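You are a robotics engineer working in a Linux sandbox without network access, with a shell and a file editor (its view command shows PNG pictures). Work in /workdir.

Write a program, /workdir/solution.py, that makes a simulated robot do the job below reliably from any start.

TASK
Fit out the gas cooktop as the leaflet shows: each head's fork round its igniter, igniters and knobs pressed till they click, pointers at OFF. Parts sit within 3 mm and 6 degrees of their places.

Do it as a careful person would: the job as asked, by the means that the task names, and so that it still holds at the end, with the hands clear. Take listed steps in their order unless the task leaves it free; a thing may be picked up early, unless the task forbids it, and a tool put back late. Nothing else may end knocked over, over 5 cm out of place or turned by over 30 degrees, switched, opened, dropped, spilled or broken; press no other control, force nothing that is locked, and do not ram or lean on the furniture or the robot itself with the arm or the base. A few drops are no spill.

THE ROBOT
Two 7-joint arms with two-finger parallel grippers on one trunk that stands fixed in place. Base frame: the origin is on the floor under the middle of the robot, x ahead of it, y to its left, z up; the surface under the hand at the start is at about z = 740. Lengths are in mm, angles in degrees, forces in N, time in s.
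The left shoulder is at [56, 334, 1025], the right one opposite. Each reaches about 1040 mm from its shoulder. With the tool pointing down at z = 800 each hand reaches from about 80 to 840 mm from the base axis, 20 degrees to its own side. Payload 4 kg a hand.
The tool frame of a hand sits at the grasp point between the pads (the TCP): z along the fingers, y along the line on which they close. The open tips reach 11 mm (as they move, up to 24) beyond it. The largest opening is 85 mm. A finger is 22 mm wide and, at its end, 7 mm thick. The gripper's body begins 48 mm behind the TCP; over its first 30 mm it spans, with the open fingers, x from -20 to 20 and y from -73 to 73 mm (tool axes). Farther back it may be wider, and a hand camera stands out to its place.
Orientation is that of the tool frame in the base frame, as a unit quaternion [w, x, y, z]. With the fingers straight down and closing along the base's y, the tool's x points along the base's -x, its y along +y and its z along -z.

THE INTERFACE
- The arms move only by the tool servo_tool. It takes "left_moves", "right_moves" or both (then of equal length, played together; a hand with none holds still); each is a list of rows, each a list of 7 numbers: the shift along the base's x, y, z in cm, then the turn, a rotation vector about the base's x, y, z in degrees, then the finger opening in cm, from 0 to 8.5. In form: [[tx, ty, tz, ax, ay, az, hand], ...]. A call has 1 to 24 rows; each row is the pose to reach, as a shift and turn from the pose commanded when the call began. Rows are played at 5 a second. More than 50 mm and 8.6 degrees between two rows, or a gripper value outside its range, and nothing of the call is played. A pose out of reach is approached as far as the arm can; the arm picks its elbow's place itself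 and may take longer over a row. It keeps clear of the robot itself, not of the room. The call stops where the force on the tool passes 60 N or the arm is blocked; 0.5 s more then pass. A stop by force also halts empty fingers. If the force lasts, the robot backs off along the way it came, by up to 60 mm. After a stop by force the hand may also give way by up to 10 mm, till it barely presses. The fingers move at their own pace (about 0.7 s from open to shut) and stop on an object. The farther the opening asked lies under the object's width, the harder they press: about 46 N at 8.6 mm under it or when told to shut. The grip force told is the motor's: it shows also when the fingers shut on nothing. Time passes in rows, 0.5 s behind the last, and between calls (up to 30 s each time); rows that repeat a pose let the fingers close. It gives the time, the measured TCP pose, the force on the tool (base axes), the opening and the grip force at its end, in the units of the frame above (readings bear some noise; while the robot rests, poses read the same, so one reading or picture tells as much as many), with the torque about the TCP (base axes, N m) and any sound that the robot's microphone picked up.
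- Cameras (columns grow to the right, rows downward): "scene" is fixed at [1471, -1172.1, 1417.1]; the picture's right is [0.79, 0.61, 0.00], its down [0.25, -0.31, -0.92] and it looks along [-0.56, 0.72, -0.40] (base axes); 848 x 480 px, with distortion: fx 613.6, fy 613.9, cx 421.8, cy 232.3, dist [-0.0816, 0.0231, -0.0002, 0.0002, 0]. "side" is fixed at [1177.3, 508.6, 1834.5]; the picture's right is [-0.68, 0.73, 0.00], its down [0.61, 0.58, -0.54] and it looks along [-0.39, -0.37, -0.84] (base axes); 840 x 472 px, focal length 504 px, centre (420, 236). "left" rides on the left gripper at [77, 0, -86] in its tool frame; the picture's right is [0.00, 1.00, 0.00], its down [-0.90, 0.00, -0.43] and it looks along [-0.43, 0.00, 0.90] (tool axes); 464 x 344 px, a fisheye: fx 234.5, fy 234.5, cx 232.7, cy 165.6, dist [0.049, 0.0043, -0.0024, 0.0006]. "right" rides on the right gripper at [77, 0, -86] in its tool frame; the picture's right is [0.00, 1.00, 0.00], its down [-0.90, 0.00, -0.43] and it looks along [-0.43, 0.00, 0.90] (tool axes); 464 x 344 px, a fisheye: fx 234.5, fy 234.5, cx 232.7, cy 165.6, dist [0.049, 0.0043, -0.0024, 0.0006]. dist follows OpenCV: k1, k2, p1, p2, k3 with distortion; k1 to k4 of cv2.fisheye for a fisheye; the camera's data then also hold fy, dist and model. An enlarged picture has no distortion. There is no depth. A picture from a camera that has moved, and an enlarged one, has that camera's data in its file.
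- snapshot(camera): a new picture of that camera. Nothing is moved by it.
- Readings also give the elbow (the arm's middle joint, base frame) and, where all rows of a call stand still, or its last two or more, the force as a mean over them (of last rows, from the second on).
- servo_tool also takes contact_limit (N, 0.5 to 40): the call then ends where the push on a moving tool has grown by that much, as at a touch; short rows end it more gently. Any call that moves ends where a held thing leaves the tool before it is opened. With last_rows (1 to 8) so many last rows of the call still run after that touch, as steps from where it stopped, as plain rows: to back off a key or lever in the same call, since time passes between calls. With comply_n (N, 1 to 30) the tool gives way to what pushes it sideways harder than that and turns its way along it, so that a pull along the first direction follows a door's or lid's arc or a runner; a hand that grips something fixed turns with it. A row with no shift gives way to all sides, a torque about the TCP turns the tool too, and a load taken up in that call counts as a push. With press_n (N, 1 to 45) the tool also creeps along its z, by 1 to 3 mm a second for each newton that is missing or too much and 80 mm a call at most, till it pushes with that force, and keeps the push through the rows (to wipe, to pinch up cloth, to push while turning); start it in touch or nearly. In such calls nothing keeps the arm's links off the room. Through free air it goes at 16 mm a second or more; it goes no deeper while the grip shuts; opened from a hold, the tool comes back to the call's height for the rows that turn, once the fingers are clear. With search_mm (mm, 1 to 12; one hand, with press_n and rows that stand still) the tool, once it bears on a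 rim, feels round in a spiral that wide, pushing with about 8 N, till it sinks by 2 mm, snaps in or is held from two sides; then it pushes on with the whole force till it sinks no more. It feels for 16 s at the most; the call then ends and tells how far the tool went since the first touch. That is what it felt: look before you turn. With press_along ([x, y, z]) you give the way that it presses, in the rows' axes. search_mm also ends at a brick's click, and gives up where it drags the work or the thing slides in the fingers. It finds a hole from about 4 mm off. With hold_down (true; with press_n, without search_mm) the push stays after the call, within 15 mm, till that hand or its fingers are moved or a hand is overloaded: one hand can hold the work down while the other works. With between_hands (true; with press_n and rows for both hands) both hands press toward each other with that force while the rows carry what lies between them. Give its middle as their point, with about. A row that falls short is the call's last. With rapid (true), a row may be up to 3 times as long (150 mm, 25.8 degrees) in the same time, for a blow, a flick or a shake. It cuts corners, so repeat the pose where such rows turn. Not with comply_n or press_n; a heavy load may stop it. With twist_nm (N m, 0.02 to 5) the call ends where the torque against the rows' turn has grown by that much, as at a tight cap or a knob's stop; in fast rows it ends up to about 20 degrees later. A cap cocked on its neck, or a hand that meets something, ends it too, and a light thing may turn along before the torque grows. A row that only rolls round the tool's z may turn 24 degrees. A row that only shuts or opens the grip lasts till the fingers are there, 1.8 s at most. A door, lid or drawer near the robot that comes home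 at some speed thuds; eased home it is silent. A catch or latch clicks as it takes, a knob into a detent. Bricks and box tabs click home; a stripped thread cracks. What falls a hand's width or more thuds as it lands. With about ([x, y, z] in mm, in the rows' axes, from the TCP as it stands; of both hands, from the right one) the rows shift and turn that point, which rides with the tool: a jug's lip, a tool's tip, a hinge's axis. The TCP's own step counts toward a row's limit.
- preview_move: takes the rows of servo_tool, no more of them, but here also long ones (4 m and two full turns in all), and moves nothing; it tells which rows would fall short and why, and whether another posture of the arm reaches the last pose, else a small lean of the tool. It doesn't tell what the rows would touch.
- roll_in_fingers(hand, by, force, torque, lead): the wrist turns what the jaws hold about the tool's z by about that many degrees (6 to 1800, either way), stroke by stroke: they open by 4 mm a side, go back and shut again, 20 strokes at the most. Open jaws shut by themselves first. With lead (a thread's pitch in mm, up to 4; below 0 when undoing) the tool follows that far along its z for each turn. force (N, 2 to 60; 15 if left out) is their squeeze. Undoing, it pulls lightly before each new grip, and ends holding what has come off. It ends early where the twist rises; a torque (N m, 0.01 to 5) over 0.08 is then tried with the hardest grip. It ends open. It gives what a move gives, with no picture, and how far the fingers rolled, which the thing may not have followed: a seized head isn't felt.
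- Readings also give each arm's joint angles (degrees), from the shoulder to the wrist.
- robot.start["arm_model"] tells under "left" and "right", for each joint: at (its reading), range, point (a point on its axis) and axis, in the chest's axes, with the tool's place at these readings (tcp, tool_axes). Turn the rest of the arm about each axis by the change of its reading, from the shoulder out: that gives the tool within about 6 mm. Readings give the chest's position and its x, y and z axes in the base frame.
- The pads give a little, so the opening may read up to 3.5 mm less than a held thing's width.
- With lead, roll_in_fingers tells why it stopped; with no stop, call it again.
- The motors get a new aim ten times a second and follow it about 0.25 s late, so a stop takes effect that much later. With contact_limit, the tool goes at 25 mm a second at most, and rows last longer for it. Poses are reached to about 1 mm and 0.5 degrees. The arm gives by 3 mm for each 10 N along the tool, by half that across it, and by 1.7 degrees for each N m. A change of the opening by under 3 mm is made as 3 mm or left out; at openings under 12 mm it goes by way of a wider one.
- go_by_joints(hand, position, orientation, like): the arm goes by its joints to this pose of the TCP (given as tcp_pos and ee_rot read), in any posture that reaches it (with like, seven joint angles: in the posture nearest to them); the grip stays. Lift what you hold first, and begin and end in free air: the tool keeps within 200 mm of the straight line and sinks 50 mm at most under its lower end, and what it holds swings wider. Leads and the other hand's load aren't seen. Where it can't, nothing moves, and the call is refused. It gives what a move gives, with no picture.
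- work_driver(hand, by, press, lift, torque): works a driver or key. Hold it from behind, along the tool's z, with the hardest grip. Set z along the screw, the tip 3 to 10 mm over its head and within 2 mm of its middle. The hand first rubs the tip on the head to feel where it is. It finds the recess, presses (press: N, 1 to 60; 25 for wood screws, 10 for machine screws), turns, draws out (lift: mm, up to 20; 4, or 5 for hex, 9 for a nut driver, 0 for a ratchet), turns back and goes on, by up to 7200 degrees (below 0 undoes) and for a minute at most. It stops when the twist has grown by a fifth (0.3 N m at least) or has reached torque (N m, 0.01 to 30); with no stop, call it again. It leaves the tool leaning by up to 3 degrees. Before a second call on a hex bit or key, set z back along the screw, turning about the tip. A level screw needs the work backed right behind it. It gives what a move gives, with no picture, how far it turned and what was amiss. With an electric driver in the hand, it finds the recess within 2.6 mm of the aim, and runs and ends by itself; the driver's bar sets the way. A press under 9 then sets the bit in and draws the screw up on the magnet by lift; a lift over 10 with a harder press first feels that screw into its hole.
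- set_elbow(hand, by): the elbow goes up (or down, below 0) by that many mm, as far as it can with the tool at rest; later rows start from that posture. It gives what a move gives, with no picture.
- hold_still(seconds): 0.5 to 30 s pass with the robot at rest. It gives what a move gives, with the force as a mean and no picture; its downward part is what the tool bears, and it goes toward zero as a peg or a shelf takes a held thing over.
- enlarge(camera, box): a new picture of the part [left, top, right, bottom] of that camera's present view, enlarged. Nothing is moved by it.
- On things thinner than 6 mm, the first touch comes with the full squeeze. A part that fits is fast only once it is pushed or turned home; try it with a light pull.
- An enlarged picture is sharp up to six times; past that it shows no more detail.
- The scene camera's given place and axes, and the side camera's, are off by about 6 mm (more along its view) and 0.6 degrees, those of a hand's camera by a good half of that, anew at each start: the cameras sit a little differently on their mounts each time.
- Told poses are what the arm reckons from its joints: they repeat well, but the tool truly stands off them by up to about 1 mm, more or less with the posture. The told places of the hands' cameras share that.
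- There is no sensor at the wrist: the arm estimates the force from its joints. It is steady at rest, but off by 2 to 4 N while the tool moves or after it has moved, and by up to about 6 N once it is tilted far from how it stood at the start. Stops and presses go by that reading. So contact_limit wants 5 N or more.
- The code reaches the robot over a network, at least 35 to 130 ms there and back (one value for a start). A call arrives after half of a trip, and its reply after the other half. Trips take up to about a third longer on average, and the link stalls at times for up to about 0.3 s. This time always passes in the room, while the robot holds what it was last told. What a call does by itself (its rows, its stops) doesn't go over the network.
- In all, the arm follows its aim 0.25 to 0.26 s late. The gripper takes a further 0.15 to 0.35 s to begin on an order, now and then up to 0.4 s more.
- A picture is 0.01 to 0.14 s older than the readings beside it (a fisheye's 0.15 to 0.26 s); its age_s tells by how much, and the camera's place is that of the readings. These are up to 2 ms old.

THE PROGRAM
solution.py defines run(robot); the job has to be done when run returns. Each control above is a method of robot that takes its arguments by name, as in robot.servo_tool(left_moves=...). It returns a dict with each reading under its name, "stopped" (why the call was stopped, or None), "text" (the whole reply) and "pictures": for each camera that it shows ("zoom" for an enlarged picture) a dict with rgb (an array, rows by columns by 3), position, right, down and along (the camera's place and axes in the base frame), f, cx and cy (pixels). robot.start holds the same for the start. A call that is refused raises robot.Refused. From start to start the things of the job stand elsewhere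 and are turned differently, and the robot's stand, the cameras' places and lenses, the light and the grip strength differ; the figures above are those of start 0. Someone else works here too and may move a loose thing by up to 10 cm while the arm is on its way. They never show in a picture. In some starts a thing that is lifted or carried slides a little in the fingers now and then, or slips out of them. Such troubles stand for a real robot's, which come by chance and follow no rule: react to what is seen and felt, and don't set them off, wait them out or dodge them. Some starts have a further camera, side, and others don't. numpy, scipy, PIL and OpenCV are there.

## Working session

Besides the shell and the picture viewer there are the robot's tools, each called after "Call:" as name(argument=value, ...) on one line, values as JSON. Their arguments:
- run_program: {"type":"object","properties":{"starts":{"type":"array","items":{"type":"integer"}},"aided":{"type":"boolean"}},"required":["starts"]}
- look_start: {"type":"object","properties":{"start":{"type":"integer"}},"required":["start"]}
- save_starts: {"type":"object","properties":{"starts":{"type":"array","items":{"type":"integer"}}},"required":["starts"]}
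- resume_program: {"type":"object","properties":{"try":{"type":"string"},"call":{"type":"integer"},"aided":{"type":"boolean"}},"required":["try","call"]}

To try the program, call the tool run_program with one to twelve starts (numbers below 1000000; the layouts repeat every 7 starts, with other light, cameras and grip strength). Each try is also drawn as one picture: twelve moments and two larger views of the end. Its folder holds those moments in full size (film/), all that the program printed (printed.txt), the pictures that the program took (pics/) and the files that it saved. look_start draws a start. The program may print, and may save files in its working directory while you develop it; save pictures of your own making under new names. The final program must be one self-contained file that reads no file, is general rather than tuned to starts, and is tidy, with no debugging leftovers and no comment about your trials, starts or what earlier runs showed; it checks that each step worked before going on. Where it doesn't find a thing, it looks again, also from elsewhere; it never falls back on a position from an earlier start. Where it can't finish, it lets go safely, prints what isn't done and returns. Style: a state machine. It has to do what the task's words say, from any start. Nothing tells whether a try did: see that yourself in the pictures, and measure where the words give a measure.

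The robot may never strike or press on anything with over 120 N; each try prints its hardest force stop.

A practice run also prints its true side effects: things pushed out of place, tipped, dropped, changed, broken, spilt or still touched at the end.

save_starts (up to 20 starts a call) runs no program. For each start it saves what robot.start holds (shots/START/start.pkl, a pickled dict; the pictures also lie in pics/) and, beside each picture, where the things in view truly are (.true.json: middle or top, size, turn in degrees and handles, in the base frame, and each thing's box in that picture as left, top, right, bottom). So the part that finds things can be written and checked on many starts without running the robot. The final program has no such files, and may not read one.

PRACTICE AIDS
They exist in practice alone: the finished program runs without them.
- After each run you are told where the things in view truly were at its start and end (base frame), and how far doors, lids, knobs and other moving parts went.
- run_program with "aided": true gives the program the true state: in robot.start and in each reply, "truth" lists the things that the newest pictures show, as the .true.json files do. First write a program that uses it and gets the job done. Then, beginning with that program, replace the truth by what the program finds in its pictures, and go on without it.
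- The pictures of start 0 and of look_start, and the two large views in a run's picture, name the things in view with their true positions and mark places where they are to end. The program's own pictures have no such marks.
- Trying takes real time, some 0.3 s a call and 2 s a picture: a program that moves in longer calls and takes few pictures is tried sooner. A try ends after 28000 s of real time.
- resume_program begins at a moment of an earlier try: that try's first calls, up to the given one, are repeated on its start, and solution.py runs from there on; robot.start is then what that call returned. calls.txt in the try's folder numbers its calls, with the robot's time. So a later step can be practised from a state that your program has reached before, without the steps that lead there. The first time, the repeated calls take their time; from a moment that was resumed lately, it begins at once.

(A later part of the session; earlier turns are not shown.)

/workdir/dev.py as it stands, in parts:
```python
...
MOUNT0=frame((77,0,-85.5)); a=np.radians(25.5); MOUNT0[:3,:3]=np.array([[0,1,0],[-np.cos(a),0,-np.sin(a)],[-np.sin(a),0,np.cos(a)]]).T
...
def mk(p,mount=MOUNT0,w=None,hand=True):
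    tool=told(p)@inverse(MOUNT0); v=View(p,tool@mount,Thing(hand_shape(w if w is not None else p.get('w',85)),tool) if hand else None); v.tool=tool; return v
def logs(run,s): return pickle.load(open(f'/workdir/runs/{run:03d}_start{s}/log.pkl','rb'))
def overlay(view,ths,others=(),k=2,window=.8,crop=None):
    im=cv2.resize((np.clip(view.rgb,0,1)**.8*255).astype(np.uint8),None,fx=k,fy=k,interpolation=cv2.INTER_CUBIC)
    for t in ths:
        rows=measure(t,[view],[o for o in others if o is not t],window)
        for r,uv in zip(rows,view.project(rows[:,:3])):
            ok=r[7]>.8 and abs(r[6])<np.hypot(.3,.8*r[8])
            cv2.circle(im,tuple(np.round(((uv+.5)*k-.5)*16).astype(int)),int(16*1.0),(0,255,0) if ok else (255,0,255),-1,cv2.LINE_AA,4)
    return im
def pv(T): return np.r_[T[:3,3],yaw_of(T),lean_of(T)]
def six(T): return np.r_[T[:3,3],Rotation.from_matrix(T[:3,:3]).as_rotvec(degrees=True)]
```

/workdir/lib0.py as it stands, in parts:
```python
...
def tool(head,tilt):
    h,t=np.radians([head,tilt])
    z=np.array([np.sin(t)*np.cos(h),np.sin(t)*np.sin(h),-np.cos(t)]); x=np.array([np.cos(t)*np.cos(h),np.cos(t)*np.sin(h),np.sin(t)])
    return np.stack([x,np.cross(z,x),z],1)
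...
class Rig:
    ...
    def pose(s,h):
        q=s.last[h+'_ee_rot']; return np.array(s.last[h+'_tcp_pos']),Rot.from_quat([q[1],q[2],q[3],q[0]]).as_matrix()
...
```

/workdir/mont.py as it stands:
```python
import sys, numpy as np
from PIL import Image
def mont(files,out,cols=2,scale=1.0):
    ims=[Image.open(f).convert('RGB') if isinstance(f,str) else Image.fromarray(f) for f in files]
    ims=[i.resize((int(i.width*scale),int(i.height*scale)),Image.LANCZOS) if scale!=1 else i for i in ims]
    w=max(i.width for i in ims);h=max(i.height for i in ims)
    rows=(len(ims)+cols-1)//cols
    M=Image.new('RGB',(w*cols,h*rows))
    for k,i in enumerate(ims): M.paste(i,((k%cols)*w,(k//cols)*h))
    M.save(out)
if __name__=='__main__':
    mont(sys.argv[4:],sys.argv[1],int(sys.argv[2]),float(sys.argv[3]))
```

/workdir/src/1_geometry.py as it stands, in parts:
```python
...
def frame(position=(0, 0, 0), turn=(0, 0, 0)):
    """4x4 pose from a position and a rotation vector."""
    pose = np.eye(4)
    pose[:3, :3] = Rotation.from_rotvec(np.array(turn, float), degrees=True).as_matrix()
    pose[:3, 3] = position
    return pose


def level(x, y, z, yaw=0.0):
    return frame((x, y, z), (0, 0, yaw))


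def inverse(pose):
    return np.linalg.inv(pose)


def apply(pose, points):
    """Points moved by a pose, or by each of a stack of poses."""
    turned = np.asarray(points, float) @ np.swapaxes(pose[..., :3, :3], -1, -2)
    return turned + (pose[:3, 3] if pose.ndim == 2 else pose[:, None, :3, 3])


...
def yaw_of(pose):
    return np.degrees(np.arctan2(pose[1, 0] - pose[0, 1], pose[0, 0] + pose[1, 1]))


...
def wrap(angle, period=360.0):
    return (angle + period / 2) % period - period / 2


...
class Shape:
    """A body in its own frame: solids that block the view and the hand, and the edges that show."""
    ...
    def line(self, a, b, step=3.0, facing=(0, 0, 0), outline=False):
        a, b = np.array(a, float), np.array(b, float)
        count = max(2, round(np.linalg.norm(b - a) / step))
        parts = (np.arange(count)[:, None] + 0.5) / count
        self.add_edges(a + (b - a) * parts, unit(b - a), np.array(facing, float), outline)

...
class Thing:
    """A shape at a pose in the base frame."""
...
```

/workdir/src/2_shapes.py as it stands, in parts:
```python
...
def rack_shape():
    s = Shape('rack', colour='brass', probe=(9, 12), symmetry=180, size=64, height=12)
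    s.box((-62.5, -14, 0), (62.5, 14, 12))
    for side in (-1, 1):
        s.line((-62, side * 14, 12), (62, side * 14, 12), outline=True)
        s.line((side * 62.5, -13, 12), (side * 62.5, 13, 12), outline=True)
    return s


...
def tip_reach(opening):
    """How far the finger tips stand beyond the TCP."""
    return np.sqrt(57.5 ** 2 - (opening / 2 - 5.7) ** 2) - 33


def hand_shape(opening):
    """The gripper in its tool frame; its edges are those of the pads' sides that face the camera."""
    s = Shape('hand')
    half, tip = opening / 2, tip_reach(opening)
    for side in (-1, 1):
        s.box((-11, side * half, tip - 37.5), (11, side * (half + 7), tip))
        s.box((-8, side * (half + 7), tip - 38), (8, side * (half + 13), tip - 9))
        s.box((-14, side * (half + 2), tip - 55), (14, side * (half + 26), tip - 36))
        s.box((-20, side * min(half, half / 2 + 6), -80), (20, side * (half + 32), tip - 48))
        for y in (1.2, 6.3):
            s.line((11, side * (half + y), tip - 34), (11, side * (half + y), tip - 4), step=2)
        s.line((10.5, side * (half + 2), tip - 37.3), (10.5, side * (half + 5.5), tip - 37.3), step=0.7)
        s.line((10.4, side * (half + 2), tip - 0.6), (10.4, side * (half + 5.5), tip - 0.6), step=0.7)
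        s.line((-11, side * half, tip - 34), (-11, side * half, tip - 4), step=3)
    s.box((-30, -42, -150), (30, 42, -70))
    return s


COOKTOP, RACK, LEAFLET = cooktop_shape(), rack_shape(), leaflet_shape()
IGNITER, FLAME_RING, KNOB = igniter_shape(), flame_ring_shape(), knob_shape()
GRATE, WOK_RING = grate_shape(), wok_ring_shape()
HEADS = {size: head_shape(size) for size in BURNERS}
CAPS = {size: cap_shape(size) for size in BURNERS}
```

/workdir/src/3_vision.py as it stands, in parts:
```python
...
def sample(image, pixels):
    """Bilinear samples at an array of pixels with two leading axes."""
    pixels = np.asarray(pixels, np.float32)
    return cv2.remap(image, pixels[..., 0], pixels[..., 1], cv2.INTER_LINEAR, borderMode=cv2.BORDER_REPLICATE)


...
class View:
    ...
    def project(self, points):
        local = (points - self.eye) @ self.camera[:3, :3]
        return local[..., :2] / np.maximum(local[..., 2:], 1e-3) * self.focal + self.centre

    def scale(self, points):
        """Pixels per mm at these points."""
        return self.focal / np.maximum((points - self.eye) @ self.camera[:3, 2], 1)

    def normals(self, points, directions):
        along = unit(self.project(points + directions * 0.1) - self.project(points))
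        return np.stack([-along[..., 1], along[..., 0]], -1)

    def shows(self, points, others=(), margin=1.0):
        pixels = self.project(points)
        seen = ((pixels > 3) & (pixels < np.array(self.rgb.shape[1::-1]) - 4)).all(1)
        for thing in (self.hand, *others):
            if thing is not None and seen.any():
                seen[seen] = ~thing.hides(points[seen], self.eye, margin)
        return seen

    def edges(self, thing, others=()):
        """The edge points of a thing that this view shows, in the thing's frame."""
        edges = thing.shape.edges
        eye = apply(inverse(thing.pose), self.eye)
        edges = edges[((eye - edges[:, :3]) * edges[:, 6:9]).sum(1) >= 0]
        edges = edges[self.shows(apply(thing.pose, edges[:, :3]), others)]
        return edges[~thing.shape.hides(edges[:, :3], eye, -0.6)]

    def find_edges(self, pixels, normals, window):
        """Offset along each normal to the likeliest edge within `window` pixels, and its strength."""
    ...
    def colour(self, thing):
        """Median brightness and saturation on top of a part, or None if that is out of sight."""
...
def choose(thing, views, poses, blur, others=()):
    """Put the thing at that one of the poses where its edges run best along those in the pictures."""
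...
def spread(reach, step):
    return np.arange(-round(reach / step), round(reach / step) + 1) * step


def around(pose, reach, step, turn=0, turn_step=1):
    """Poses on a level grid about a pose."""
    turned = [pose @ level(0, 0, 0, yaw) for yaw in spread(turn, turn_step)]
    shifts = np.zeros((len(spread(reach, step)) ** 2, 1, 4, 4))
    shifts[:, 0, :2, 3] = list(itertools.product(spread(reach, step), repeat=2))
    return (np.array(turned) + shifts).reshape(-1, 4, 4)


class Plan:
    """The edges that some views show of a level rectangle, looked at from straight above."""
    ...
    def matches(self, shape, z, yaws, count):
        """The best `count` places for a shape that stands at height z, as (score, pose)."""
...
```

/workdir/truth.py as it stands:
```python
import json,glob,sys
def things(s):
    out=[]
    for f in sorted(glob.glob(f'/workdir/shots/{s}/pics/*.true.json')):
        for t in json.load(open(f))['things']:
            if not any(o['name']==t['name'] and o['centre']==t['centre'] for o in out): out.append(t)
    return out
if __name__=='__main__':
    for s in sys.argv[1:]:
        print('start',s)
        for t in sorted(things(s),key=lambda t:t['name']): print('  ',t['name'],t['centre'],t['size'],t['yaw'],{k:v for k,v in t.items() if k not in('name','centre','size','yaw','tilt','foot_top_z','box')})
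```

View /workdir/v/a.png

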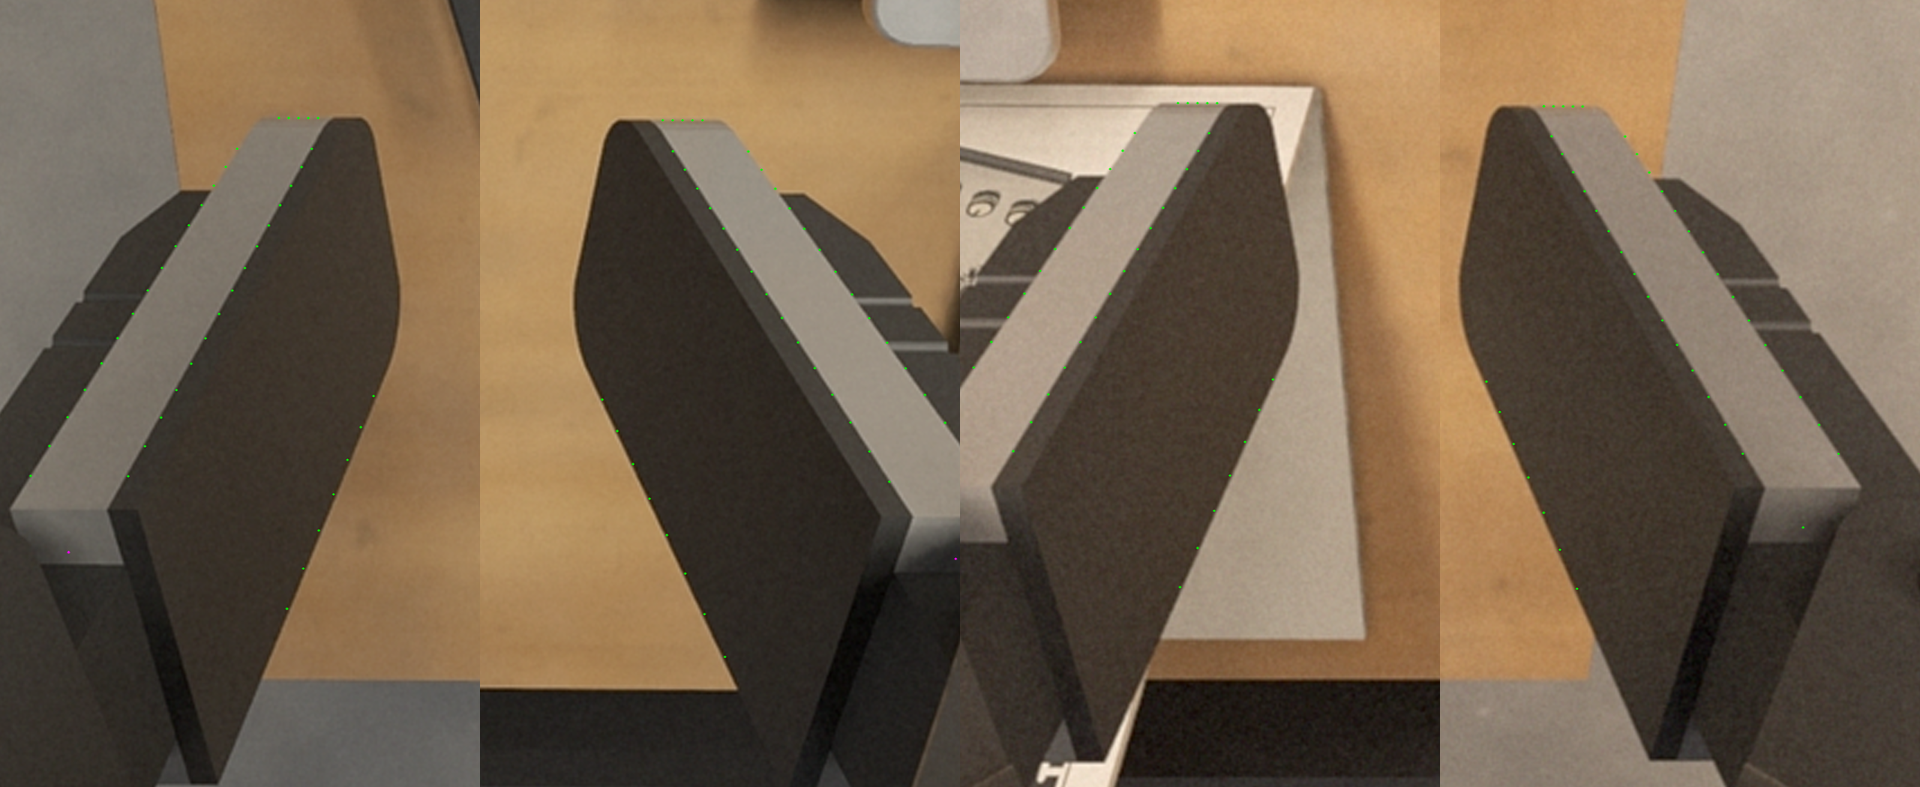

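```bash
cd /workdir && python3 - <<'EOF'
import re
s=open('src/2_shapes.py').read()
s=s.replace("s.box((-14, side * (half + 2), tip - 55), (14, side * (half + 26), tip - 36))","s.box((-14, side * (half + 3), tip - 55), (14, side * (half + 26), tip - 43))")
s=s.replace("s.box((-8, side * (half + 7), tip - 38), (8, side * (half + 13), tip - 9))","s.box((-8, side * (half + 7), tip - 45), (8, side * (half + 13), tip - 9))")
s=s.replace("""        s.line((10.5, side * (half + 2), tip - 37.3), (10.5, side * (half + 5.5), tip - 37.3), step=0.7)
""","""        s.line((11, side * (half + 2), tip - 37.3), (11, side * (half + 5.5), tip - 37.3), step=0.7)
        s.line((-6, side * half, tip), (6, side * half, tip), step=2)
""")
open('src/2_shapes.py','w').write(s)
EOF
cat > t1.py <<'EOF'
from dev import *
def padcal(L,h,show=None):
    ps=[p for p in L if p['hand']==h and p['name'] in('padL','padR')]
    vs=[mk(p,hand=False) for p in ps]; tool=vs[0].tool; t=Thing(hand_shape(ps[0]['w']),tool.copy())
    sh=np.zeros((11**3,4,4)); sh[:,:3,3]=list(itertools.product(spread(10,2),repeat=3))
    choose(t,vs,t.pose+sh,1.2)
    fit(t,vs,(4,4,4,.01,.01,.01),axes=t.pose.copy(),windows=(2,1.2))
    q=fit(t,vs,(4,4,4,.35,.35,.35),axes=t.pose.copy(),windows=(.8,.5))
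    if show is not None: show+=[overlay(x,[t],k=3)[100:1150,(400 if i==0 else 480):][:,:640] for i,x in enumerate(vs)]
    return inverse(t.pose)@vs[0].camera,q
def find_cooktop(views,z=784):
    plan=Plan(views,(350,-350),(1000,350),3)
    c=plan.matches(COOKTOP,z,np.arange(60,120,1.5),1)[0]
    t=Thing(COOKTOP,c[1]); fit(t,views,(5,5,8,.01,.01,2),windows=(5,3,2)); return t,c[0]
if __name__=='__main__':
  ims=[]; R=[]
  for s in range(12):
    L=logs(7,s); tr=[t for t in things(s) if t['name']=='gas cooktop'][0]
    for h in ('left','right'):
        M,q=padcal(L,h,ims); d=six(M@inverse(MOUNT0)); d[:3]=M[:3,3]-MOUNT0[:3,3]
        vs=[mk(p,M) for p in L if p['hand']==h and p['name']=='top']; t0=time.time()
        t,sc=find_cooktop(vs[:1]); t1=time.time()-t0; out=[]
        for v in vs:
            u=Thing(COOKTOP,t.pose.copy()); fit(u,[v],(3,3,3,.01,.01,1),windows=(4,2.5,1.5)); qq=fit(u,[v],(3,3,3,.5,.5,1)); 
            e=u.pose[:3,3]-[*tr['centre'][:2],784]; n=u.pose[:3,2]; out+=[*e,np.degrees(n[0]),np.degrees(n[1]),yaw_of(u.pose)-tr['yaw'],qq]
        R.append(np.r_[d,out]); print(s,h[0],'%.2f'%q,d,'%.2f %.1fs'%(sc,t1),np.array(out[:7]))
  R=np.array(R)
  for k in (0,1): print(R[k::2].mean(0)[:6],R[k::2].std(0)[:6]); print(R[k::2,6:].mean(0).reshape(3,7)); print(R[k::2,6:].std(0).reshape(3,7))
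  mont(ims[:2]+[overlay(vs[0],[t])],'v/a.png',3,.7)
EOF
python3 t1.py
```

```text
0 l 0.82 [-0.94 -3.12  3.6   0.15  0.23  0.35] 0.88 0.3s [-1.52 -1.59 -0.83  0.02  0.27  0.08  0.91]
0 r 0.95 [-0.59  0.42  0.68 -0.18 -0.08 -0.16] 0.86 0.3s [-1.71  0.94  1.78  0.1  -0.14  0.06  0.8 ]
1 l 0.83 [ 1.74 -0.61  4.68  0.13 -0.01 -0.08] 0.96 0.3s [ 0.37  2.11 -0.58 -0.12  0.05  0.46  0.83]
1 r 0.89 [-0.88 -1.6   5.07 -0.05 -0.14  0.05] 0.78 0.3s [ 0.06 -0.7   1.4  -0.01 -0.04  0.03  0.78]
2 l 0.90 [-1.29 -4.73 -2.19 -0.13  0.13  0.3 ] 0.90 0.3s [-1.05  0.66 -0.94  0.1   0.1   0.32  0.79]
2 r 0.90 [-2.24 -0.32 -0.32  0.06  0.    0.11] 0.85 0.3s [ 0.5  -2.56  1.41 -0.09  0.11  0.15  0.73]
3 l 0.91 [-2.47 -3.03  3.13 -0.03 -0.09  0.01] 0.93 0.3s [-2.52 -0.03 -0.62  0.17  0.06  0.29  0.88]
3 r 0.88 [ 0.67  4.3  -8.7  -0.02  0.03  0.07] 0.84 0.3s [-3.16  0.94 -0.64  0.08 -0.02  0.3   0.79]
4 l 0.90 [-3.62  3.43 -2.93 -0.41 -0.24  0.02] 0.97 0.3s [-1.52  0.95  0.24 -0.05 -0.09  0.06  0.89]
4 r 0.88 [ 0.95  0.27 -1.95 -0.22 -0.12  0.06] 0.84 0.3s [-1.68 -0.95  1.27  0.14 -0.11  0.13  0.78]
5 l 0.90 [ 0.78 -2.23 -2.7  -0.13 -0.02  0.21] 0.92 0.4s [-2.6  -0.25 -0.63  0.13  0.09  0.15  0.88]
5 r 0.95 [-3.72  1.33  0.21 -0.   -0.19 -0.09] 0.81 0.3s [-0.95 -0.35  1.15  0.04 -0.    0.14  0.79]
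6 l 0.92 [ 2.44  0.55 -2.64  0.03 -0.25  0.06] 0.94 0.4s [-1.38  0.41  0.59  0.03  0.07  0.04  0.92]
6 r 0.91 [-0.12 -0.16  0.98  0.05 -0.31 -0.08] 0.80 0.4s [-1.78 -2.36  0.82  0.09  0.1   0.1   0.83]
7 l 0.82 [ 1.38  0.52 -3.7   0.09  0.23  0.13] 0.89 0.4s [-0.79 -0.53 -1.08 -0.07  0.18 -0.05  0.9 ]
7 r 0.93 [ 1.01  1.15 -4.13 -0.26 -0.12  0.21] 0.88 0.3s [ 0.5  -1.4   1.29 -0.04 -0.09  0.12  0.84]
8 l 0.90 [-1.57 -0.63 -2.27  0.26 -0.32 -0.24] 0.98 0.3s [ 0.66 -0.02  0.13 -0.09  0.07  0.07  0.87]
8 r 0.90 [-0.43 -1.48 -0.19 -0.14 -0.06  0.12] 0.82 0.3s [-2.89  0.39  1.78  0.14 -0.02  0.03  0.8 ]
9 l 0.90 [-1.87  0.54 -6.06  0.3  -0.29 -0.08] 0.92 0.3s [-1.26 -0.16  1.33 -0.    0.16  0.29  0.85]
9 r 0.91 [ 3.55 -0.03 -2.83  0.12 -0.19  0.1 ] 0.88 0.3s [-1.2  -0.16  1.18  0.06  0.11  0.32  0.79]
10 l 0.90 [-0.64  1.81 -4.66  0.09 -0.09  0.07] 0.98 0.3s [-0.28  1.01  0.8  -0.    0.12  0.58  0.9 ]
10 r 0.90 [ 2.02 -1.04 -3.14  0.16 -0.2  -0.2 ] 0.83 0.3s [-0.52  1.31  1.83  0.01 -0.09  0.26  0.8 ]
11 l 0.90 [ 3.95 -0.15 -3.23  0.15 -0.28 -0.16] 0.93 0.5s [-1.   -0.18 -0.6  -0.09  0.08  0.26  0.83]
11 r 0.91 [ 1.96 -0.46  2.32 -0.05 -0.15  0.06] 0.85 0.5s [-1.35 -1.46  0.58  0.21  0.02  0.31  0.81]
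[-0.18 -0.64 -1.58  0.04 -0.08  0.05] [2.14 2.2  3.29 0.19 0.19 0.17]
[[-1.08  0.2  -0.18  0.    0.1   0.21  0.87]
 [-0.77  0.77 -0.7   0.03  0.04  0.21  0.85]
 [-0.7  -0.66 -0.17  0.04  0.1   0.23  0.84]]
[[0.95 0.89 0.74 0.09 0.08 0.18 0.04]
 [1.06 0.78 0.66 0.07 0.08 0.19 0.03]
 [0.86 0.71 0.9  0.1  0.09 0.19 0.03]]
[ 0.18  0.2  -1.   -0.04 -0.13  0.02] [1.89 1.51 3.35 0.13 0.09 0.12]
[[-1.18 -0.53  1.15  0.06 -0.02  0.16  0.8 ]
 [-0.36 -1.16  0.74  0.01  0.07  0.18  0.81]
 [-1.2   1.07  1.62  0.05  0.02  0.21  0.8 ]]
[[1.13 1.23 0.65 0.08 0.08 0.1  0.03]
 [0.96 1.07 0.81 0.09 0.06 0.09 0.02]
 [1.09 1.33 0.7  0.1  0.11 0.11 0.03]]
```

View /workdir/v/a.png

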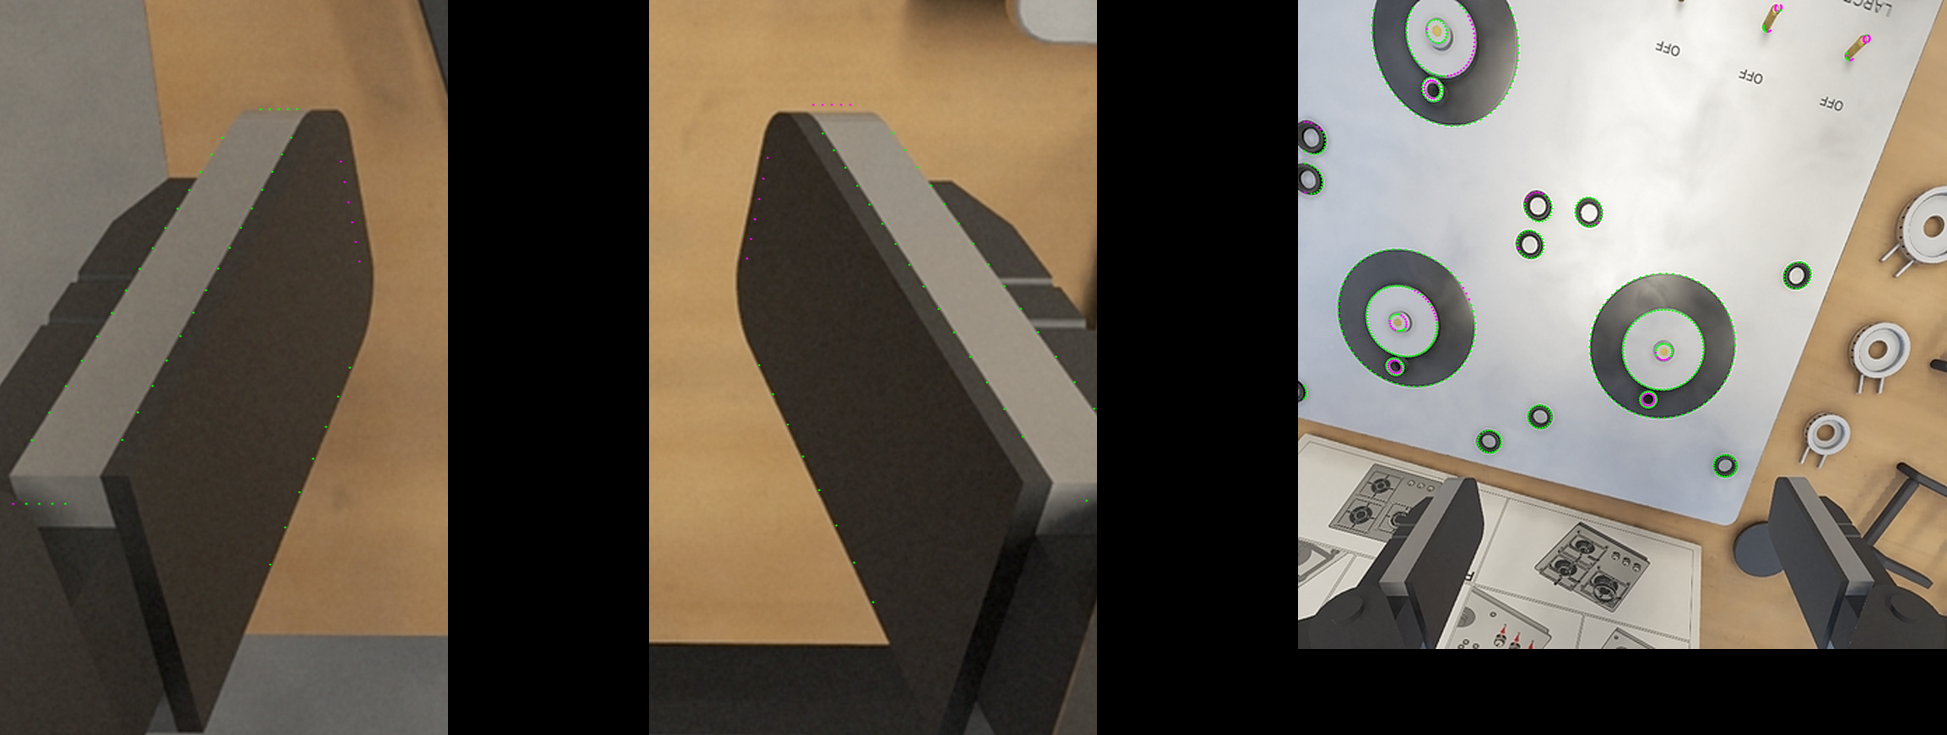

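```bash
cd /workdir && cat > t2.py <<'EOF'
from dev import *
from t1 import padcal
def pad(opening,th,skip=()):
    s=Shape('hand'); half,tip=opening/2,tip_reach(opening); g=[]
    for side in (-1,1):
        L=[((11,side*(half+th[0]),tip-33),(11,side*(half+th[0]),tip-5),2),((11,side*(half+th[1]),tip-33),(11,side*(half+th[1]),tip-5),2),
           ((-th[2],side*half,tip-25),(-th[2],side*half,tip-6),2),((-5,side*half,tip+th[3]),(5,side*half,tip+th[3]),1.5),
           ((11-th[4],side*(half+2),tip-th[4]),(11-th[4],side*(half+5.5),tip-th[4]),.7),((11,side*(half+2),tip-th[5]),(11,side*(half+5.5),tip-th[5]),.7),
           ((th[6],side*(half+2),tip-th[5]),(th[6],side*(half+5.5),tip-th[5]),.7)]
        for i,(a,b,st) in enumerate(L):
            if i not in skip: s.line(a,b,st,outline=i)
    return s
th=np.array([1.2,6.3,11,0,1.3,37,7.])
D=[]
for s in range(0,12):
    L=logs(7,s)
    for h in ('left','right'):
        M,_=padcal(L,h); ps=[p for p in L if p['hand']==h and p['name'] in('padL','padR','pads')]
        D.append([[(mk(p,MOUNT0,hand=False),p['w']) for p in ps if p['w']>20],inverse(M@inverse(MOUNT0))@frame((0,0,.8))])
def rows(vs,C,th,win):
    out=[]
    for v,w in vs:
        sh=pad(w,th); pose=v.tool@C; P=apply(pose,sh.edges[:,:3]); ok=v.shows(P); e=sh.edges[ok]; P=P[ok]
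        n=v.normals(P,e[:,3:6]@pose[:3,:3].T); uv=v.project(P); sc=v.scale(P); off,st=v.find_edges(uv,n,np.maximum(win*sc,2))
        J=[((v.project(apply(pose@frame(d[:3]*.1,d[3:]*.1),e[:,:3]))-uv)*n).sum(1)*10/sc for d in np.eye(6)]
        K=[((v.project(apply(pose,pad(w,th+d*.1).edges[ok,:3]))-uv)*n).sum(1)*10/sc for d in np.eye(7)]
        out.append(np.c_[np.transpose(J),np.transpose(K),off/sc,st,e[:,9],np.full(len(e),w)])
    return np.vstack(out)
for win in (1.2,1.,.8,.6,.5,.4):
    N=len(D); H=np.zeros((6*N+7,)*2); b=np.zeros(6*N+7); A=[]
    for i,(vs,C) in enumerate(D):
        r=rows(vs,C,th,win); A.append(r); w=(r[:,14]/(r[:,14]+1.5))**2/(1+(r[:,13]/(win/2.5))**2)/.1**2*.2; idx=np.r_[6*i:6*i+6,6*N:6*N+7]
        H[np.ix_(idx,idx)]+=r[:,:13].T@(r[:,:13]*w[:,None]); b[idx]+=r[:,:13].T@(w*r[:,13])
        pr=np.array([10,10,10,.3,.3,.3])**-2.; H[idx[:6],idx[:6]]+=pr; b[idx[:6]]-=pr*six(C)
    H[6*N:,6*N:]+=np.diag([1,1,1e6,1e6,1,1,1]); x=np.linalg.solve(H,b); th+=x[6*N:]
    for i in range(N): D[i][1]=D[i][1]@frame(x[6*i:6*i+3],x[6*i+3:6*i+6])
    A=np.vstack(A); print(th)
for w in (85,40):
  print(w,[(k,round(np.median(A[(A[:,15]==k)&(abs(A[:,16]-w)<3),13]),2),round(np.median(abs(A[(A[:,15]==k)&(abs(A[:,16]-w)<3),13])),2),round(np.median(A[(A[:,15]==k)&(abs(A[:,16]-w)<3),14]),1)) for k in range(7)])
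S=np.array([six(C) for _,C in D]); print(S.mean(0),S.std(0))
EOF
python3 t2.py | sed 's/np.float64//g'
```

```text
[ 1.45  6.53 11.    0.    1.39 37.45  7.68]
[ 1.46  6.53 11.    0.    1.46 37.49  7.15]
[ 1.46  6.54 11.    0.    1.46 37.48  7.08]
[ 1.46  6.54 11.    0.    1.46 37.48  7.07]
[ 1.46  6.54 11.    0.    1.46 37.48  7.07]
[ 1.46  6.54 11.    0.    1.46 37.48  7.07]
85 [(0, (-0.01), (0.03), (10.6)), (1, (-0.01), (0.02), (9.5)), (2, (-0.01), (0.03), (12.9)), (3, (-0.01), (0.03), (13.9)), (4, (-0.0), (0.06), (6.8)), (5, (-0.01), (0.03), (4.2)), (6, (-0.02), (0.02), (4.5))]
40 [(0, (0.01), (0.04), (11.7)), (1, (0.01), (0.04), (10.4)), (2, (0.02), (0.04), (12.2)), (3, (0.02), (0.06), (9.7)), (4, (0.0), (0.04), (5.6)), (5, (-0.0), (0.04), (4.2)), (6, (-0.03), (0.08), (3.7))]
[-0.18  0.31  1.85 -0.   -0.01 -0.02] [2.04 2.06 3.32 0.22 0.16 0.19]
```

```bash
cd /workdir && python3 - <<'EOF'
s=open('src/2_shapes.py').read()
a=s.index("        for y in (1.2, 6.3):"); b=s.index("    s.box((-30, -42, -150)")
s=s[:a]+"""        for y in (1.46, 6.54):
            s.line((11, side * (half + y), tip - 33), (11, side * (half + y), tip - 5), step=2)
        for x, z in ((9.54, tip - 1.46), (11, tip - 37.5)):
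            s.line((x, side * (half + 2), z), (x, side * (half + 5.5), z), step=0.7)
        s.line((-5, side * half, tip), (5, side * half, tip), step=1.5)
        s.line((-11, side * half, tip - 25), (-11, side * half, tip - 6), step=2)
"""+s[b:]
open('src/2_shapes.py','w').write(s)
EOF
python3 t1.py | tail -26
```

```text
6 l 1.00 [ 2.53  0.53 -3.23  0.02 -0.07  0.06] 0.95 0.4s [-0.35 -0.04  1.36 -0.08  0.12  0.04  0.92]
6 r 0.99 [ 0.07 -0.13  0.52  0.04 -0.2  -0.05] 0.81 0.4s [-0.99 -2.2   1.36  0.02  0.08  0.07  0.84]
7 l 1.00 [ 1.95  0.21 -5.55  0.27  0.06 -0.2 ] 0.90 0.4s [-0.65  0.71  0.65 -0.01  0.05  0.3   0.91]
7 r 0.98 [ 1.32  0.94 -4.57 -0.31 -0.11  0.13] 0.89 0.3s [ 0.74 -1.49  1.71 -0.06 -0.05  0.19  0.84]
8 l 1.00 [-1.47 -0.61 -2.76  0.28 -0.18 -0.24] 0.98 0.3s [ 1.57 -0.19  0.62 -0.18  0.09  0.08  0.87]
8 r 1.00 [-0.35 -1.31 -0.78 -0.08  0.12  0.18] 0.83 0.3s [-1.9   1.04  2.52  0.04 -0.11 -0.    0.8 ]
9 l 1.00 [-1.78  0.62 -6.58  0.33 -0.15 -0.06] 0.92 0.3s [-0.36 -0.29  1.84 -0.1   0.16  0.28  0.86]
9 r 1.00 [ 3.66  0.28 -3.43  0.21 -0.02  0.21] 0.88 0.3s [-0.21  0.53  1.94 -0.02  0.    0.22  0.79]
10 l 1.00 [-0.57  2.02 -5.14  0.13  0.07  0.16] 0.97 0.3s [ 0.62  0.77  1.33 -0.12  0.11  0.5   0.89]
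10 r 1.00 [ 2.19 -1.13 -3.68  0.15 -0.08 -0.24] 0.84 0.3s [ 0.25  1.57  2.44 -0.07 -0.1   0.3   0.8 ]
11 l 1.00 [ 4.11 -0.12 -3.76  0.17 -0.16 -0.16] 0.94 0.3s [-0.16 -0.36  0.01 -0.16  0.09  0.26  0.83]
11 r 1.00 [ 2.04 -0.33  1.74 -0.02  0.05  0.11] 0.85 0.3s [-0.23 -0.95  1.29  0.1  -0.05  0.27  0.81]
[ 0.   -0.63 -2.33  0.06  0.01  0.04] [2.18 2.18 3.18 0.23 0.14 0.18]
[[-0.39  0.11  0.6  -0.06  0.1   0.23  0.87]
 [-0.43  0.41  0.23  0.    0.1   0.23  0.85]
 [-0.16 -0.18  0.43  0.01  0.05  0.25  0.84]]
[[0.85 0.48 0.67 0.08 0.04 0.13 0.04]
 [0.8  0.58 0.58 0.07 0.06 0.13 0.03]
 [0.74 0.44 0.66 0.07 0.06 0.13 0.03]]
[ 0.31  0.22 -1.52 -0.04  0.01  0.04] [1.9  1.49 3.37 0.15 0.1  0.15]
[[-0.31 -0.23  1.74 -0.03 -0.05  0.15  0.8 ]
 [ 0.01 -0.44  1.56 -0.03 -0.02  0.17  0.81]
 [-0.42  0.53  1.93 -0.05  0.09  0.2   0.8 ]]
[[1.02 1.22 0.66 0.06 0.07 0.1  0.03]
 [0.84 1.09 0.86 0.05 0.06 0.09 0.02]
 [1.01 1.25 0.69 0.08 0.09 0.1  0.03]]
```

```bash
cd /workdir && cat > t3.py <<'EOF'
from dev import *
from t1 import padcal,find_cooktop
SH=[GRATE,WOK_RING,RACK,*HEADS.values(),*CAPS.values(),FLAME_RING,KNOB,IGNITER]
TN={'grate':'pan grate','knob':'burner knob',**{k+' head':k+' burner head' for k in BURNERS},**{k+' cap':k+' burner cap' for k in BURNERS}}
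res={s.name:[[],[]] for s in SH}; T=0
for s in range(12):
    L=logs(7,s); tr=things(s)
    for h,sg in (('left',1),('right',-1)):
        M,q=padcal(L,h); vs=[mk(p,M) for p in L if p['hand']==h and p['name']=='side'][:2]
        ck,_=find_cooktop([mk(p,M) for p in L if p['hand']==h and p['name']=='top'][:1]); z=ck.pose[2,3]-44
        t0=time.time(); plan=Plan(vs,(300,min(sg*190,sg*680)),(1050,max(sg*190,sg*680)),1.5)
        for sh in SH:
            yaws=np.arange(0,sh.symmetry,3) if sh in(GRATE,RACK) else [90]
            for sc,pose in plan.matches(sh,z,yaws,5):
                t=Thing(sh,pose)
                if sh.symmetry and len(yaws)==1: choose(t,vs,around(pose,0,1,sh.symmetry/2,2),.8,[ck])
                q=fit(t,vs,(3,3,1,.01,.01,3),[ck],windows=(2.5,1.5,1))
                c=[c for c in (v.colour(t) for v in vs) if c]; c=np.mean(c,0) if c else (-1,-1)
                cen=apply(t.pose,(0,8.5 if 'head' in sh.name else 0,0))
                T_=[x for x in tr if x['name']==TN.get(sh.name,sh.name)]+([dict(centre=[695,275],yaw=90)] if sh is IGNITER else [dict(centre=[740,275],yaw=0)] if sh is RACK else [])
                d=[np.hypot(*(cen[:2]-x['centre'][:2])) for x in T_]; x=T_[np.argmin(d)]
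                ok=min(d)<8; res[sh.name][ok].append([sc,q,*c,min(d),wrap(yaw_of(t.pose)-x['yaw'],sh.symmetry or 1e-9),s,*t.pose[:2,3]])
        T+=time.time()-t0
print(T/24)
pickle.dump(res,open('v/res.pkl','wb'))
for n,(F,G) in res.items():
    F,G=np.array(F),np.array(G); print(n,len(G),'min',G.min(0)[:6],'max',G.max(0)[:6]); print('   false',F[np.argsort(-F[:,0]*F[:,1])[:(16 if n=='knob' else 3)]])
EOF
python3 t3.py
```

```text
Traceback (most recent call last):
  File "/workdir/t3.py", line 22, in <module>
    ok=min(d)<8; res[sh.name][ok].append([sc,q,*c,min(d),wrap(yaw_of(t.pose)-x['yaw'],sh.symmetry or 1e-9),s,*t.pose[:2,3]])
                 ~~~~~~~~~~~~^^^^
TypeError: list indices must be integers or slices, not numpy.bool
```

```bash
cd /workdir && sed -i 's/ok=min(d)<8;/ok=int(min(d)<8);/' t3.py && python3 t3.py
```

```text
4.548249165217082
grate 36 min [ 0.71  0.83  0.21  0.02  0.13 -0.52] max [0.87 0.99 0.39 0.23 2.73 0.57]
   false [[   0.44    0.47    0.36    0.14   82.93    1.28    9.    793.12 -395.28]
 [   0.44    0.46    0.38    0.19   80.91    0.51    2.    794.71 -397.63]
 [   0.39    0.49    0.74    0.51   86.82   -0.5     8.    451.9   544.8 ]]
wok ring 12 min [ 0.73  0.68  0.2   0.02  0.18 -1.14] max [0.82 0.83 0.3  0.15 2.56 0.94]
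   false [[   0.39    0.3     0.35    0.16  194.76  -11.56    1.    482.86  423.44]
 [   0.38    0.3     0.57    0.47  195.68   -9.21    8.    484.82  416.35]
 [   0.36    0.3     0.51    0.46 1006.37   15.75   10.    507.88 -438.2 ]]Traceback (most recent call last):
  File "/workdir/t3.py", line 27, in <module>
    F,G=np.array(F),np.array(G); print(n,len(G),'min',G.min(0)[:6],'max',G.max(0)[:6]); print('   false',F[np.argsort(-F[:,0]*F[:,1])[:(16 if n=='knob' else 3)]])
                                                      ~~~~~^^^
    return umr_minimum(a, axis, None, out, keepdims, initial, where)
ValueError: zero-size array to reduction operation minimum which has no identity
```

```bash
cd /workdir && cat > t4.py <<'EOF'
from dev import *
from t1 import padcal
res=pickle.load(open('v/res.pkl','rb'))
for n,(F,G) in res.items():
    F,G=np.array(F),np.array(G)
    if len(G): print(n,len(G),'min',G.min(0)[:6],'max',G.max(0)[:6])
    print('   false',n,F[np.argsort(-F[:,0]*F[:,1])[:(15 if n=='knob' else 3)]][-4:])
L=logs(7,1); M={h:padcal(L,h)[0] for h in ('left','right')}; pickle.dump(M,open('v/M1.pkl','wb'))
def og(v,x,y,z,r,name=''):
    n=600; g=np.dstack(np.meshgrid(np.linspace(-r,r,n),np.linspace(r,-r,n))); P=np.dstack([g+[x,y],np.full((n,n),z)])
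    im=np.ascontiguousarray((sample(v.rgb,v.project(P))**.8*255).astype(np.uint8))
    for k in np.arange(-r//10*10,r,10):
        u=int(round((k+r)/2/r*(n-1))); 
        if 0<=u<n: im[::4,u]=(0,0,255); im[n-1-u,::4]=(0,0,255); cv2.putText(im,str(int(k)),(u,12),0,.35,(0,0,200)); cv2.putText(im,str(int(k)),(0,n-1-u),0,.35,(0,0,200))
    return im
A=logs(3,1); B=logs(5,1)
mont([og(mk(A[0],M['left']),740,275,752,80),og(mk([p for p in L if p['name']=='side'][1],M['left']),740,275,752,80),og(mk([p for p in L if p['name']=='side'][0],M['left']),740,275,752,80)],'v/a.png',3)
EOF
python3 t4.py
```

```text
grate 36 min [ 0.71  0.83  0.21  0.02  0.13 -0.52] max [0.87 0.99 0.39 0.23 2.73 0.57]
   false grate [[   0.44    0.47    0.36    0.14   82.93    1.28    9.    793.12 -395.28]
 [   0.44    0.46    0.38    0.19   80.91    0.51    2.    794.71 -397.63]
 [   0.39    0.49    0.74    0.51   86.82   -0.5     8.    451.9   544.8 ]]
wok ring 12 min [ 0.73  0.68  0.2   0.02  0.18 -1.14] max [0.82 0.83 0.3  0.15 2.56 0.94]
   false wok ring [[   0.39    0.3     0.35    0.16  194.76  -11.56    1.    482.86  423.44]
 [   0.38    0.3     0.57    0.47  195.68   -9.21    8.    484.82  416.35]
 [   0.36    0.3     0.51    0.46 1006.37   15.75   10.    507.88 -438.2 ]]
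   false rack [[  0.79   0.95   0.17   0.51  65.22   0.12   1.   787.73 230.56]
 [  0.78   0.96   0.1    0.71 247.11   0.14   1.   497.01 230.07]
 [  0.78   0.92   0.11   0.56 244.21  -1.66   7.   505.04 208.43]]
large head 12 min [0.74 0.89 0.81 0.01 0.55 0.56] max [0.83 0.99 0.95 0.13 3.36 5.68]
   false large head [[  0.8    0.74   1.     0.25 670.19 167.83   6.   682.16 371.66]
 [  0.79   0.74   0.94   0.47 701.94 133.26   5.   690.07 397.91]
 [  0.76   0.76   1.     0.17 628.23 136.45   0.   723.99 336.54]]
medium head 12 min [0.76 0.88 0.79 0.01 0.33 0.94] max [0.87 0.99 0.92 0.14 3.43 6.  ]
   false medium head [[   0.71    0.65    0.55    0.43   91.91  -19.13    4.    595.16 -302.83]
 [   0.7     0.65    0.64    0.51  110.28  -10.89    0.    585.47 -326.31]
 [   0.71    0.64    0.47    0.39   92.17  -18.04   11.    594.87 -302.88]]
small head 14 min [  0.38   0.45   0.56   0.01   0.2  -17.37] max [0.88 0.98 0.86 0.36 7.62 2.34]
   false small head [[   0.64    0.73    0.71    0.04   99.86   -4.92    8.    688.29 -274.6 ]
 [   0.63    0.66    0.77    0.03   92.31   17.36   11.    685.63 -310.4 ]
 [   0.6     0.67    0.82    0.01   99.31  -11.07    6.    690.08 -293.52]]
large cap 12 min [ 0.6   0.47  0.19  0.02  0.24 -0.  ] max [0.93 0.65 0.26 0.24 5.79 0.  ]
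   false large cap [[  0.85   0.48   0.65   0.62 718.06  -0.     8.   693.36 381.65]
 [  0.78   0.5    0.49   0.56 734.86   0.    10.   664.2  396.18]
 [  0.8    0.48   0.56   0.57 737.93  -0.     4.   696.2  397.4 ]]
medium cap 12 min [ 0.84  0.46  0.32  0.02  0.34 -0.  ] max [0.89 0.58 0.52 0.16 2.07 0.  ]
   false medium cap [[   0.88    0.6     0.91    0.01  600.03    0.      6.    785.78 -299.8 ]
 [   0.9     0.57    0.66    0.49  101.74   -0.      6.    682.2   374.11]
 [   0.9     0.57    0.6     0.53  104.71    0.      0.    724.41  338.5 ]]
small cap 11 min [ 0.69  0.43  0.2   0.03  0.44 -0.  ] max [0.89 0.59 0.33 0.14 3.53 0.  ]
   false small cap [[  0.83   0.63   0.68   0.48 133.7    0.     6.   680.71 368.39]
 [  0.82   0.64   0.64   0.52 271.49  -0.     9.   706.33 358.18]
 [  0.8    0.65   0.61   0.51 271.25   0.     4.   699.04 392.09]]
flame ring 12 min [ 0.77  0.71  0.87  0.13  0.16 -0.  ] max [0.89 0.77 1.   0.51 2.29 0.  ]
   false flame ring [[   0.82    0.82    0.84    0.02  697.72   -0.      8.    810.35 -307.78]
 [   0.81    0.79    0.87    0.02  705.55   -0.     11.    796.67 -303.76]
 [   0.79    0.8     0.92    0.02  678.87   -0.      6.    786.91 -298.71]]
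knob 24 min [ 0.92  0.67  0.92  0.    0.57 -3.74] max [0.96 0.96 1.   0.08 3.06 3.67]
   false knob [[   0.95    0.75    1.      0.03   79.88    4.7     2.    903.82  367.28]
 [   0.72    0.54    0.48    0.14  628.34   28.12    8.    588.   -259.33]
 [   0.74    0.47    0.6     0.08  700.33 -124.97   11.    597.45 -310.85]
 [   0.66    0.52    0.61    0.17  629.26   22.22    1.    591.13 -261.33]]
igniter 37 min [ 0.54  0.29  0.63  0.01  0.22 -0.  ] max [0.81 0.49 1.   0.32 7.93 0.  ]
   false igniter [[   0.81    0.39    0.56    0.47  587.31    0.      1.    811.58 -311.71]
 [   0.82    0.35    0.57    0.48  553.43   -0.      1.    592.92 -268.93]
 [   0.72    0.38    0.66    0.25  576.27    0.      6.    591.27 -291.85]]
```

View /workdir/v/a.png

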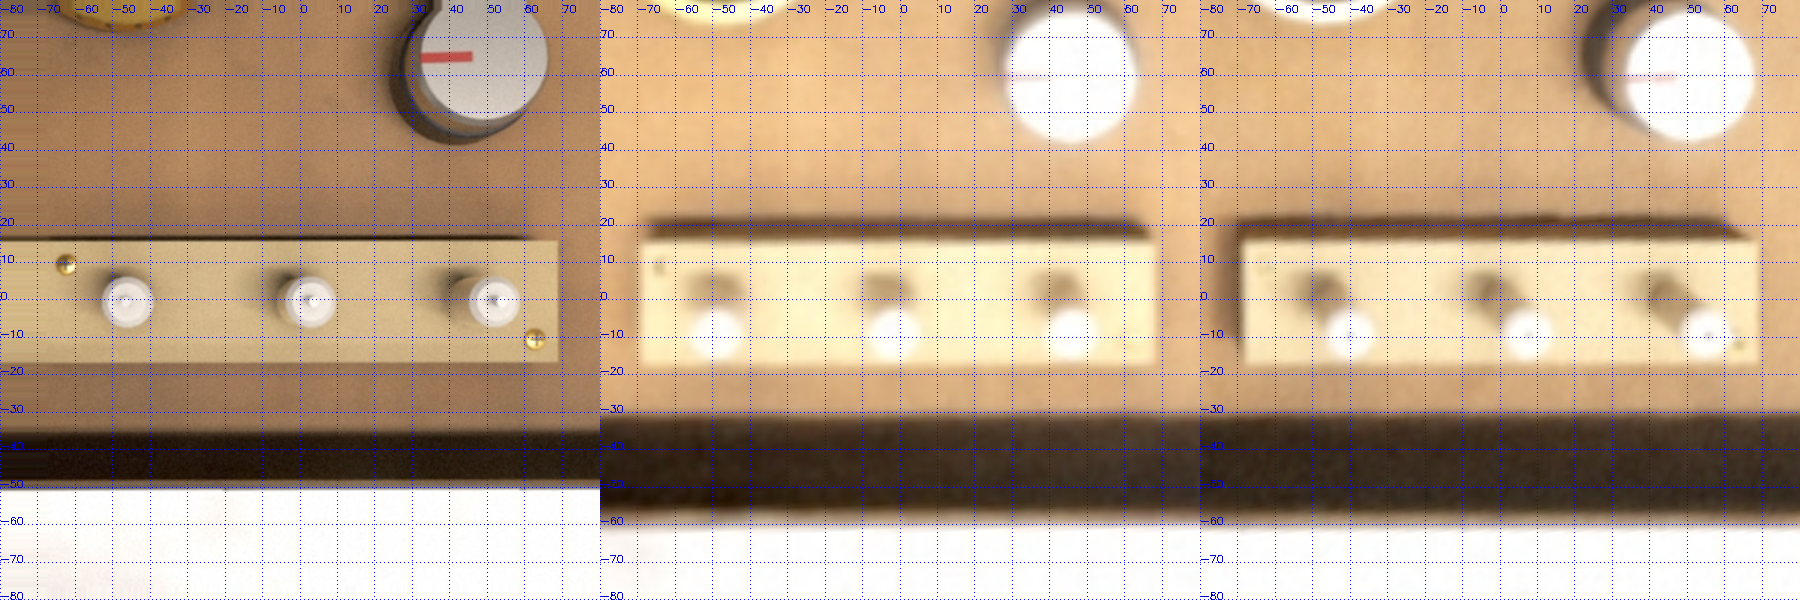

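```bash
cd /workdir && sed -i 's/s.box((-62.5, -14, 0), (62.5, 14, 12))/s.box((-69, -17, 0), (69, 17, 12))/; s/s.line((-62, side \* 14, 12), (62, side \* 14, 12), outline=True)/s.line((-68, side * 17, 12), (68, side * 17, 12), step=6, outline=True)/; s/s.line((side \* 62.5, -13, 12), (side \* 62.5, 13, 12), outline=True)/s.line((side * 69, -16, 12), (side * 69, 16, 12), step=2, outline=True)/; s/symmetry=180, size=64/symmetry=180, size=71/' src/2_shapes.py && cat > t5.py <<'EOF'
from dev import *
M=pickle.load(open('v/M1.pkl','rb')); A,B,C,D=[logs(k,1) for k in (3,4,5,6)]
def hp(x,y,yaw): return level(x,y,740,yaw)@level(0,-8.5,0)
S=[(IGNITER,level(785,275,746.5),[B[0],A[0]]),(KNOB,level(786,337,740,92),[A[2],B[1]]),(FLAME_RING,level(693,380,740),[A[1],A[3],B[2]]),(CAPS['medium'],level(608,322,740),[A[4]]),
 (HEADS['medium'],hp(682,-275,87),[A[12],B[20]]),(HEADS['small'],hp(581,-260,95),[A[13]]),(HEADS['large'],hp(805,-306,78),[A[14]])]
S2=[(WOK_RING,level(664,495,740,85),[A[5],A[6],B[3]]),(GRATE,level(450,458,740,90),[A[7],B[16]]),(GRATE,level(769,-488,740,79),[B[17]])]
if __name__=='__main__':
 for SS,out in ((S,'v/a.png'),(S2,'v/b.png')):
  ims=[]
  for sh,pose,ps in SS:
    for p in ps:
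        v=mk(p,M[p['hand']]); t=Thing(sh,pose.copy()); choose(t,[v],around(pose,4,.5),.3); q=fit(t,[v],(2,2,1,.1,.1,2)); print(sh.name,'%.2f'%q,pv(t.pose)-pv(pose))
        c=v.project(apply(t.pose,(0,0,sh.height/2))); r=max(sh.size,13)*1.15*v.scale(t.pose[:3,3]); k=(240 if SS is S else 320)/r
        im=overlay(v,[t],k=k); n=480 if SS is S else 640; ims.append(cv2.getRectSubPix(im,(n,n),tuple((c+.5)*k)))
  mont(ims,out,4 if SS is S else 3)
EOF
python3 t5.py
```

```text
igniter 0.67 [-1.26  0.64  0.75 -0.    0.03]
igniter 0.79 [-0.15 -0.37  0.41 -0.    0.01]
knob 0.99 [-0.89  0.12 -0.32 -0.33  0.09]
knob 0.98 [-1.32  0.87 -1.1  -0.2   0.06]
flame ring 0.66 [ 0.1  -0.75 -0.15  0.    0.  ]
flame ring 0.59 [ 1.45 -0.07  0.07  0.    0.03]
flame ring 0.68 [-0.39  0.19 -1.77 -0.    0.02]
medium cap 0.78 [ 0.01  0.11 -1.6  -0.    0.02]
medium head 0.97 [ 1.11 -0.71  1.17  0.46  0.  ]
medium head 0.83 [-0.29 -0.77  0.07  0.35  0.02]
small head 0.79 [ 0.71 -0.53  1.1   0.58  0.  ]
large head 0.85 [ 0.41 -0.38  0.97  0.03  0.02]
wok ring 0.80 [-0.95 -0.02  0.96 -0.03  0.02]
wok ring 0.51 [0.18 0.43 0.24 0.24 0.02]
wok ring 0.45 [-1.2  -0.25 -0.45  0.12  0.02]
grate 0.94 [-0.08 -0.02 -1.77 -0.17  0.01]
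grate 0.84 [-2.03  0.67 -1.93 -0.26  0.03]
grate 0.97 [ 1.11 -0.31 -0.58 -0.23  0.04]
```

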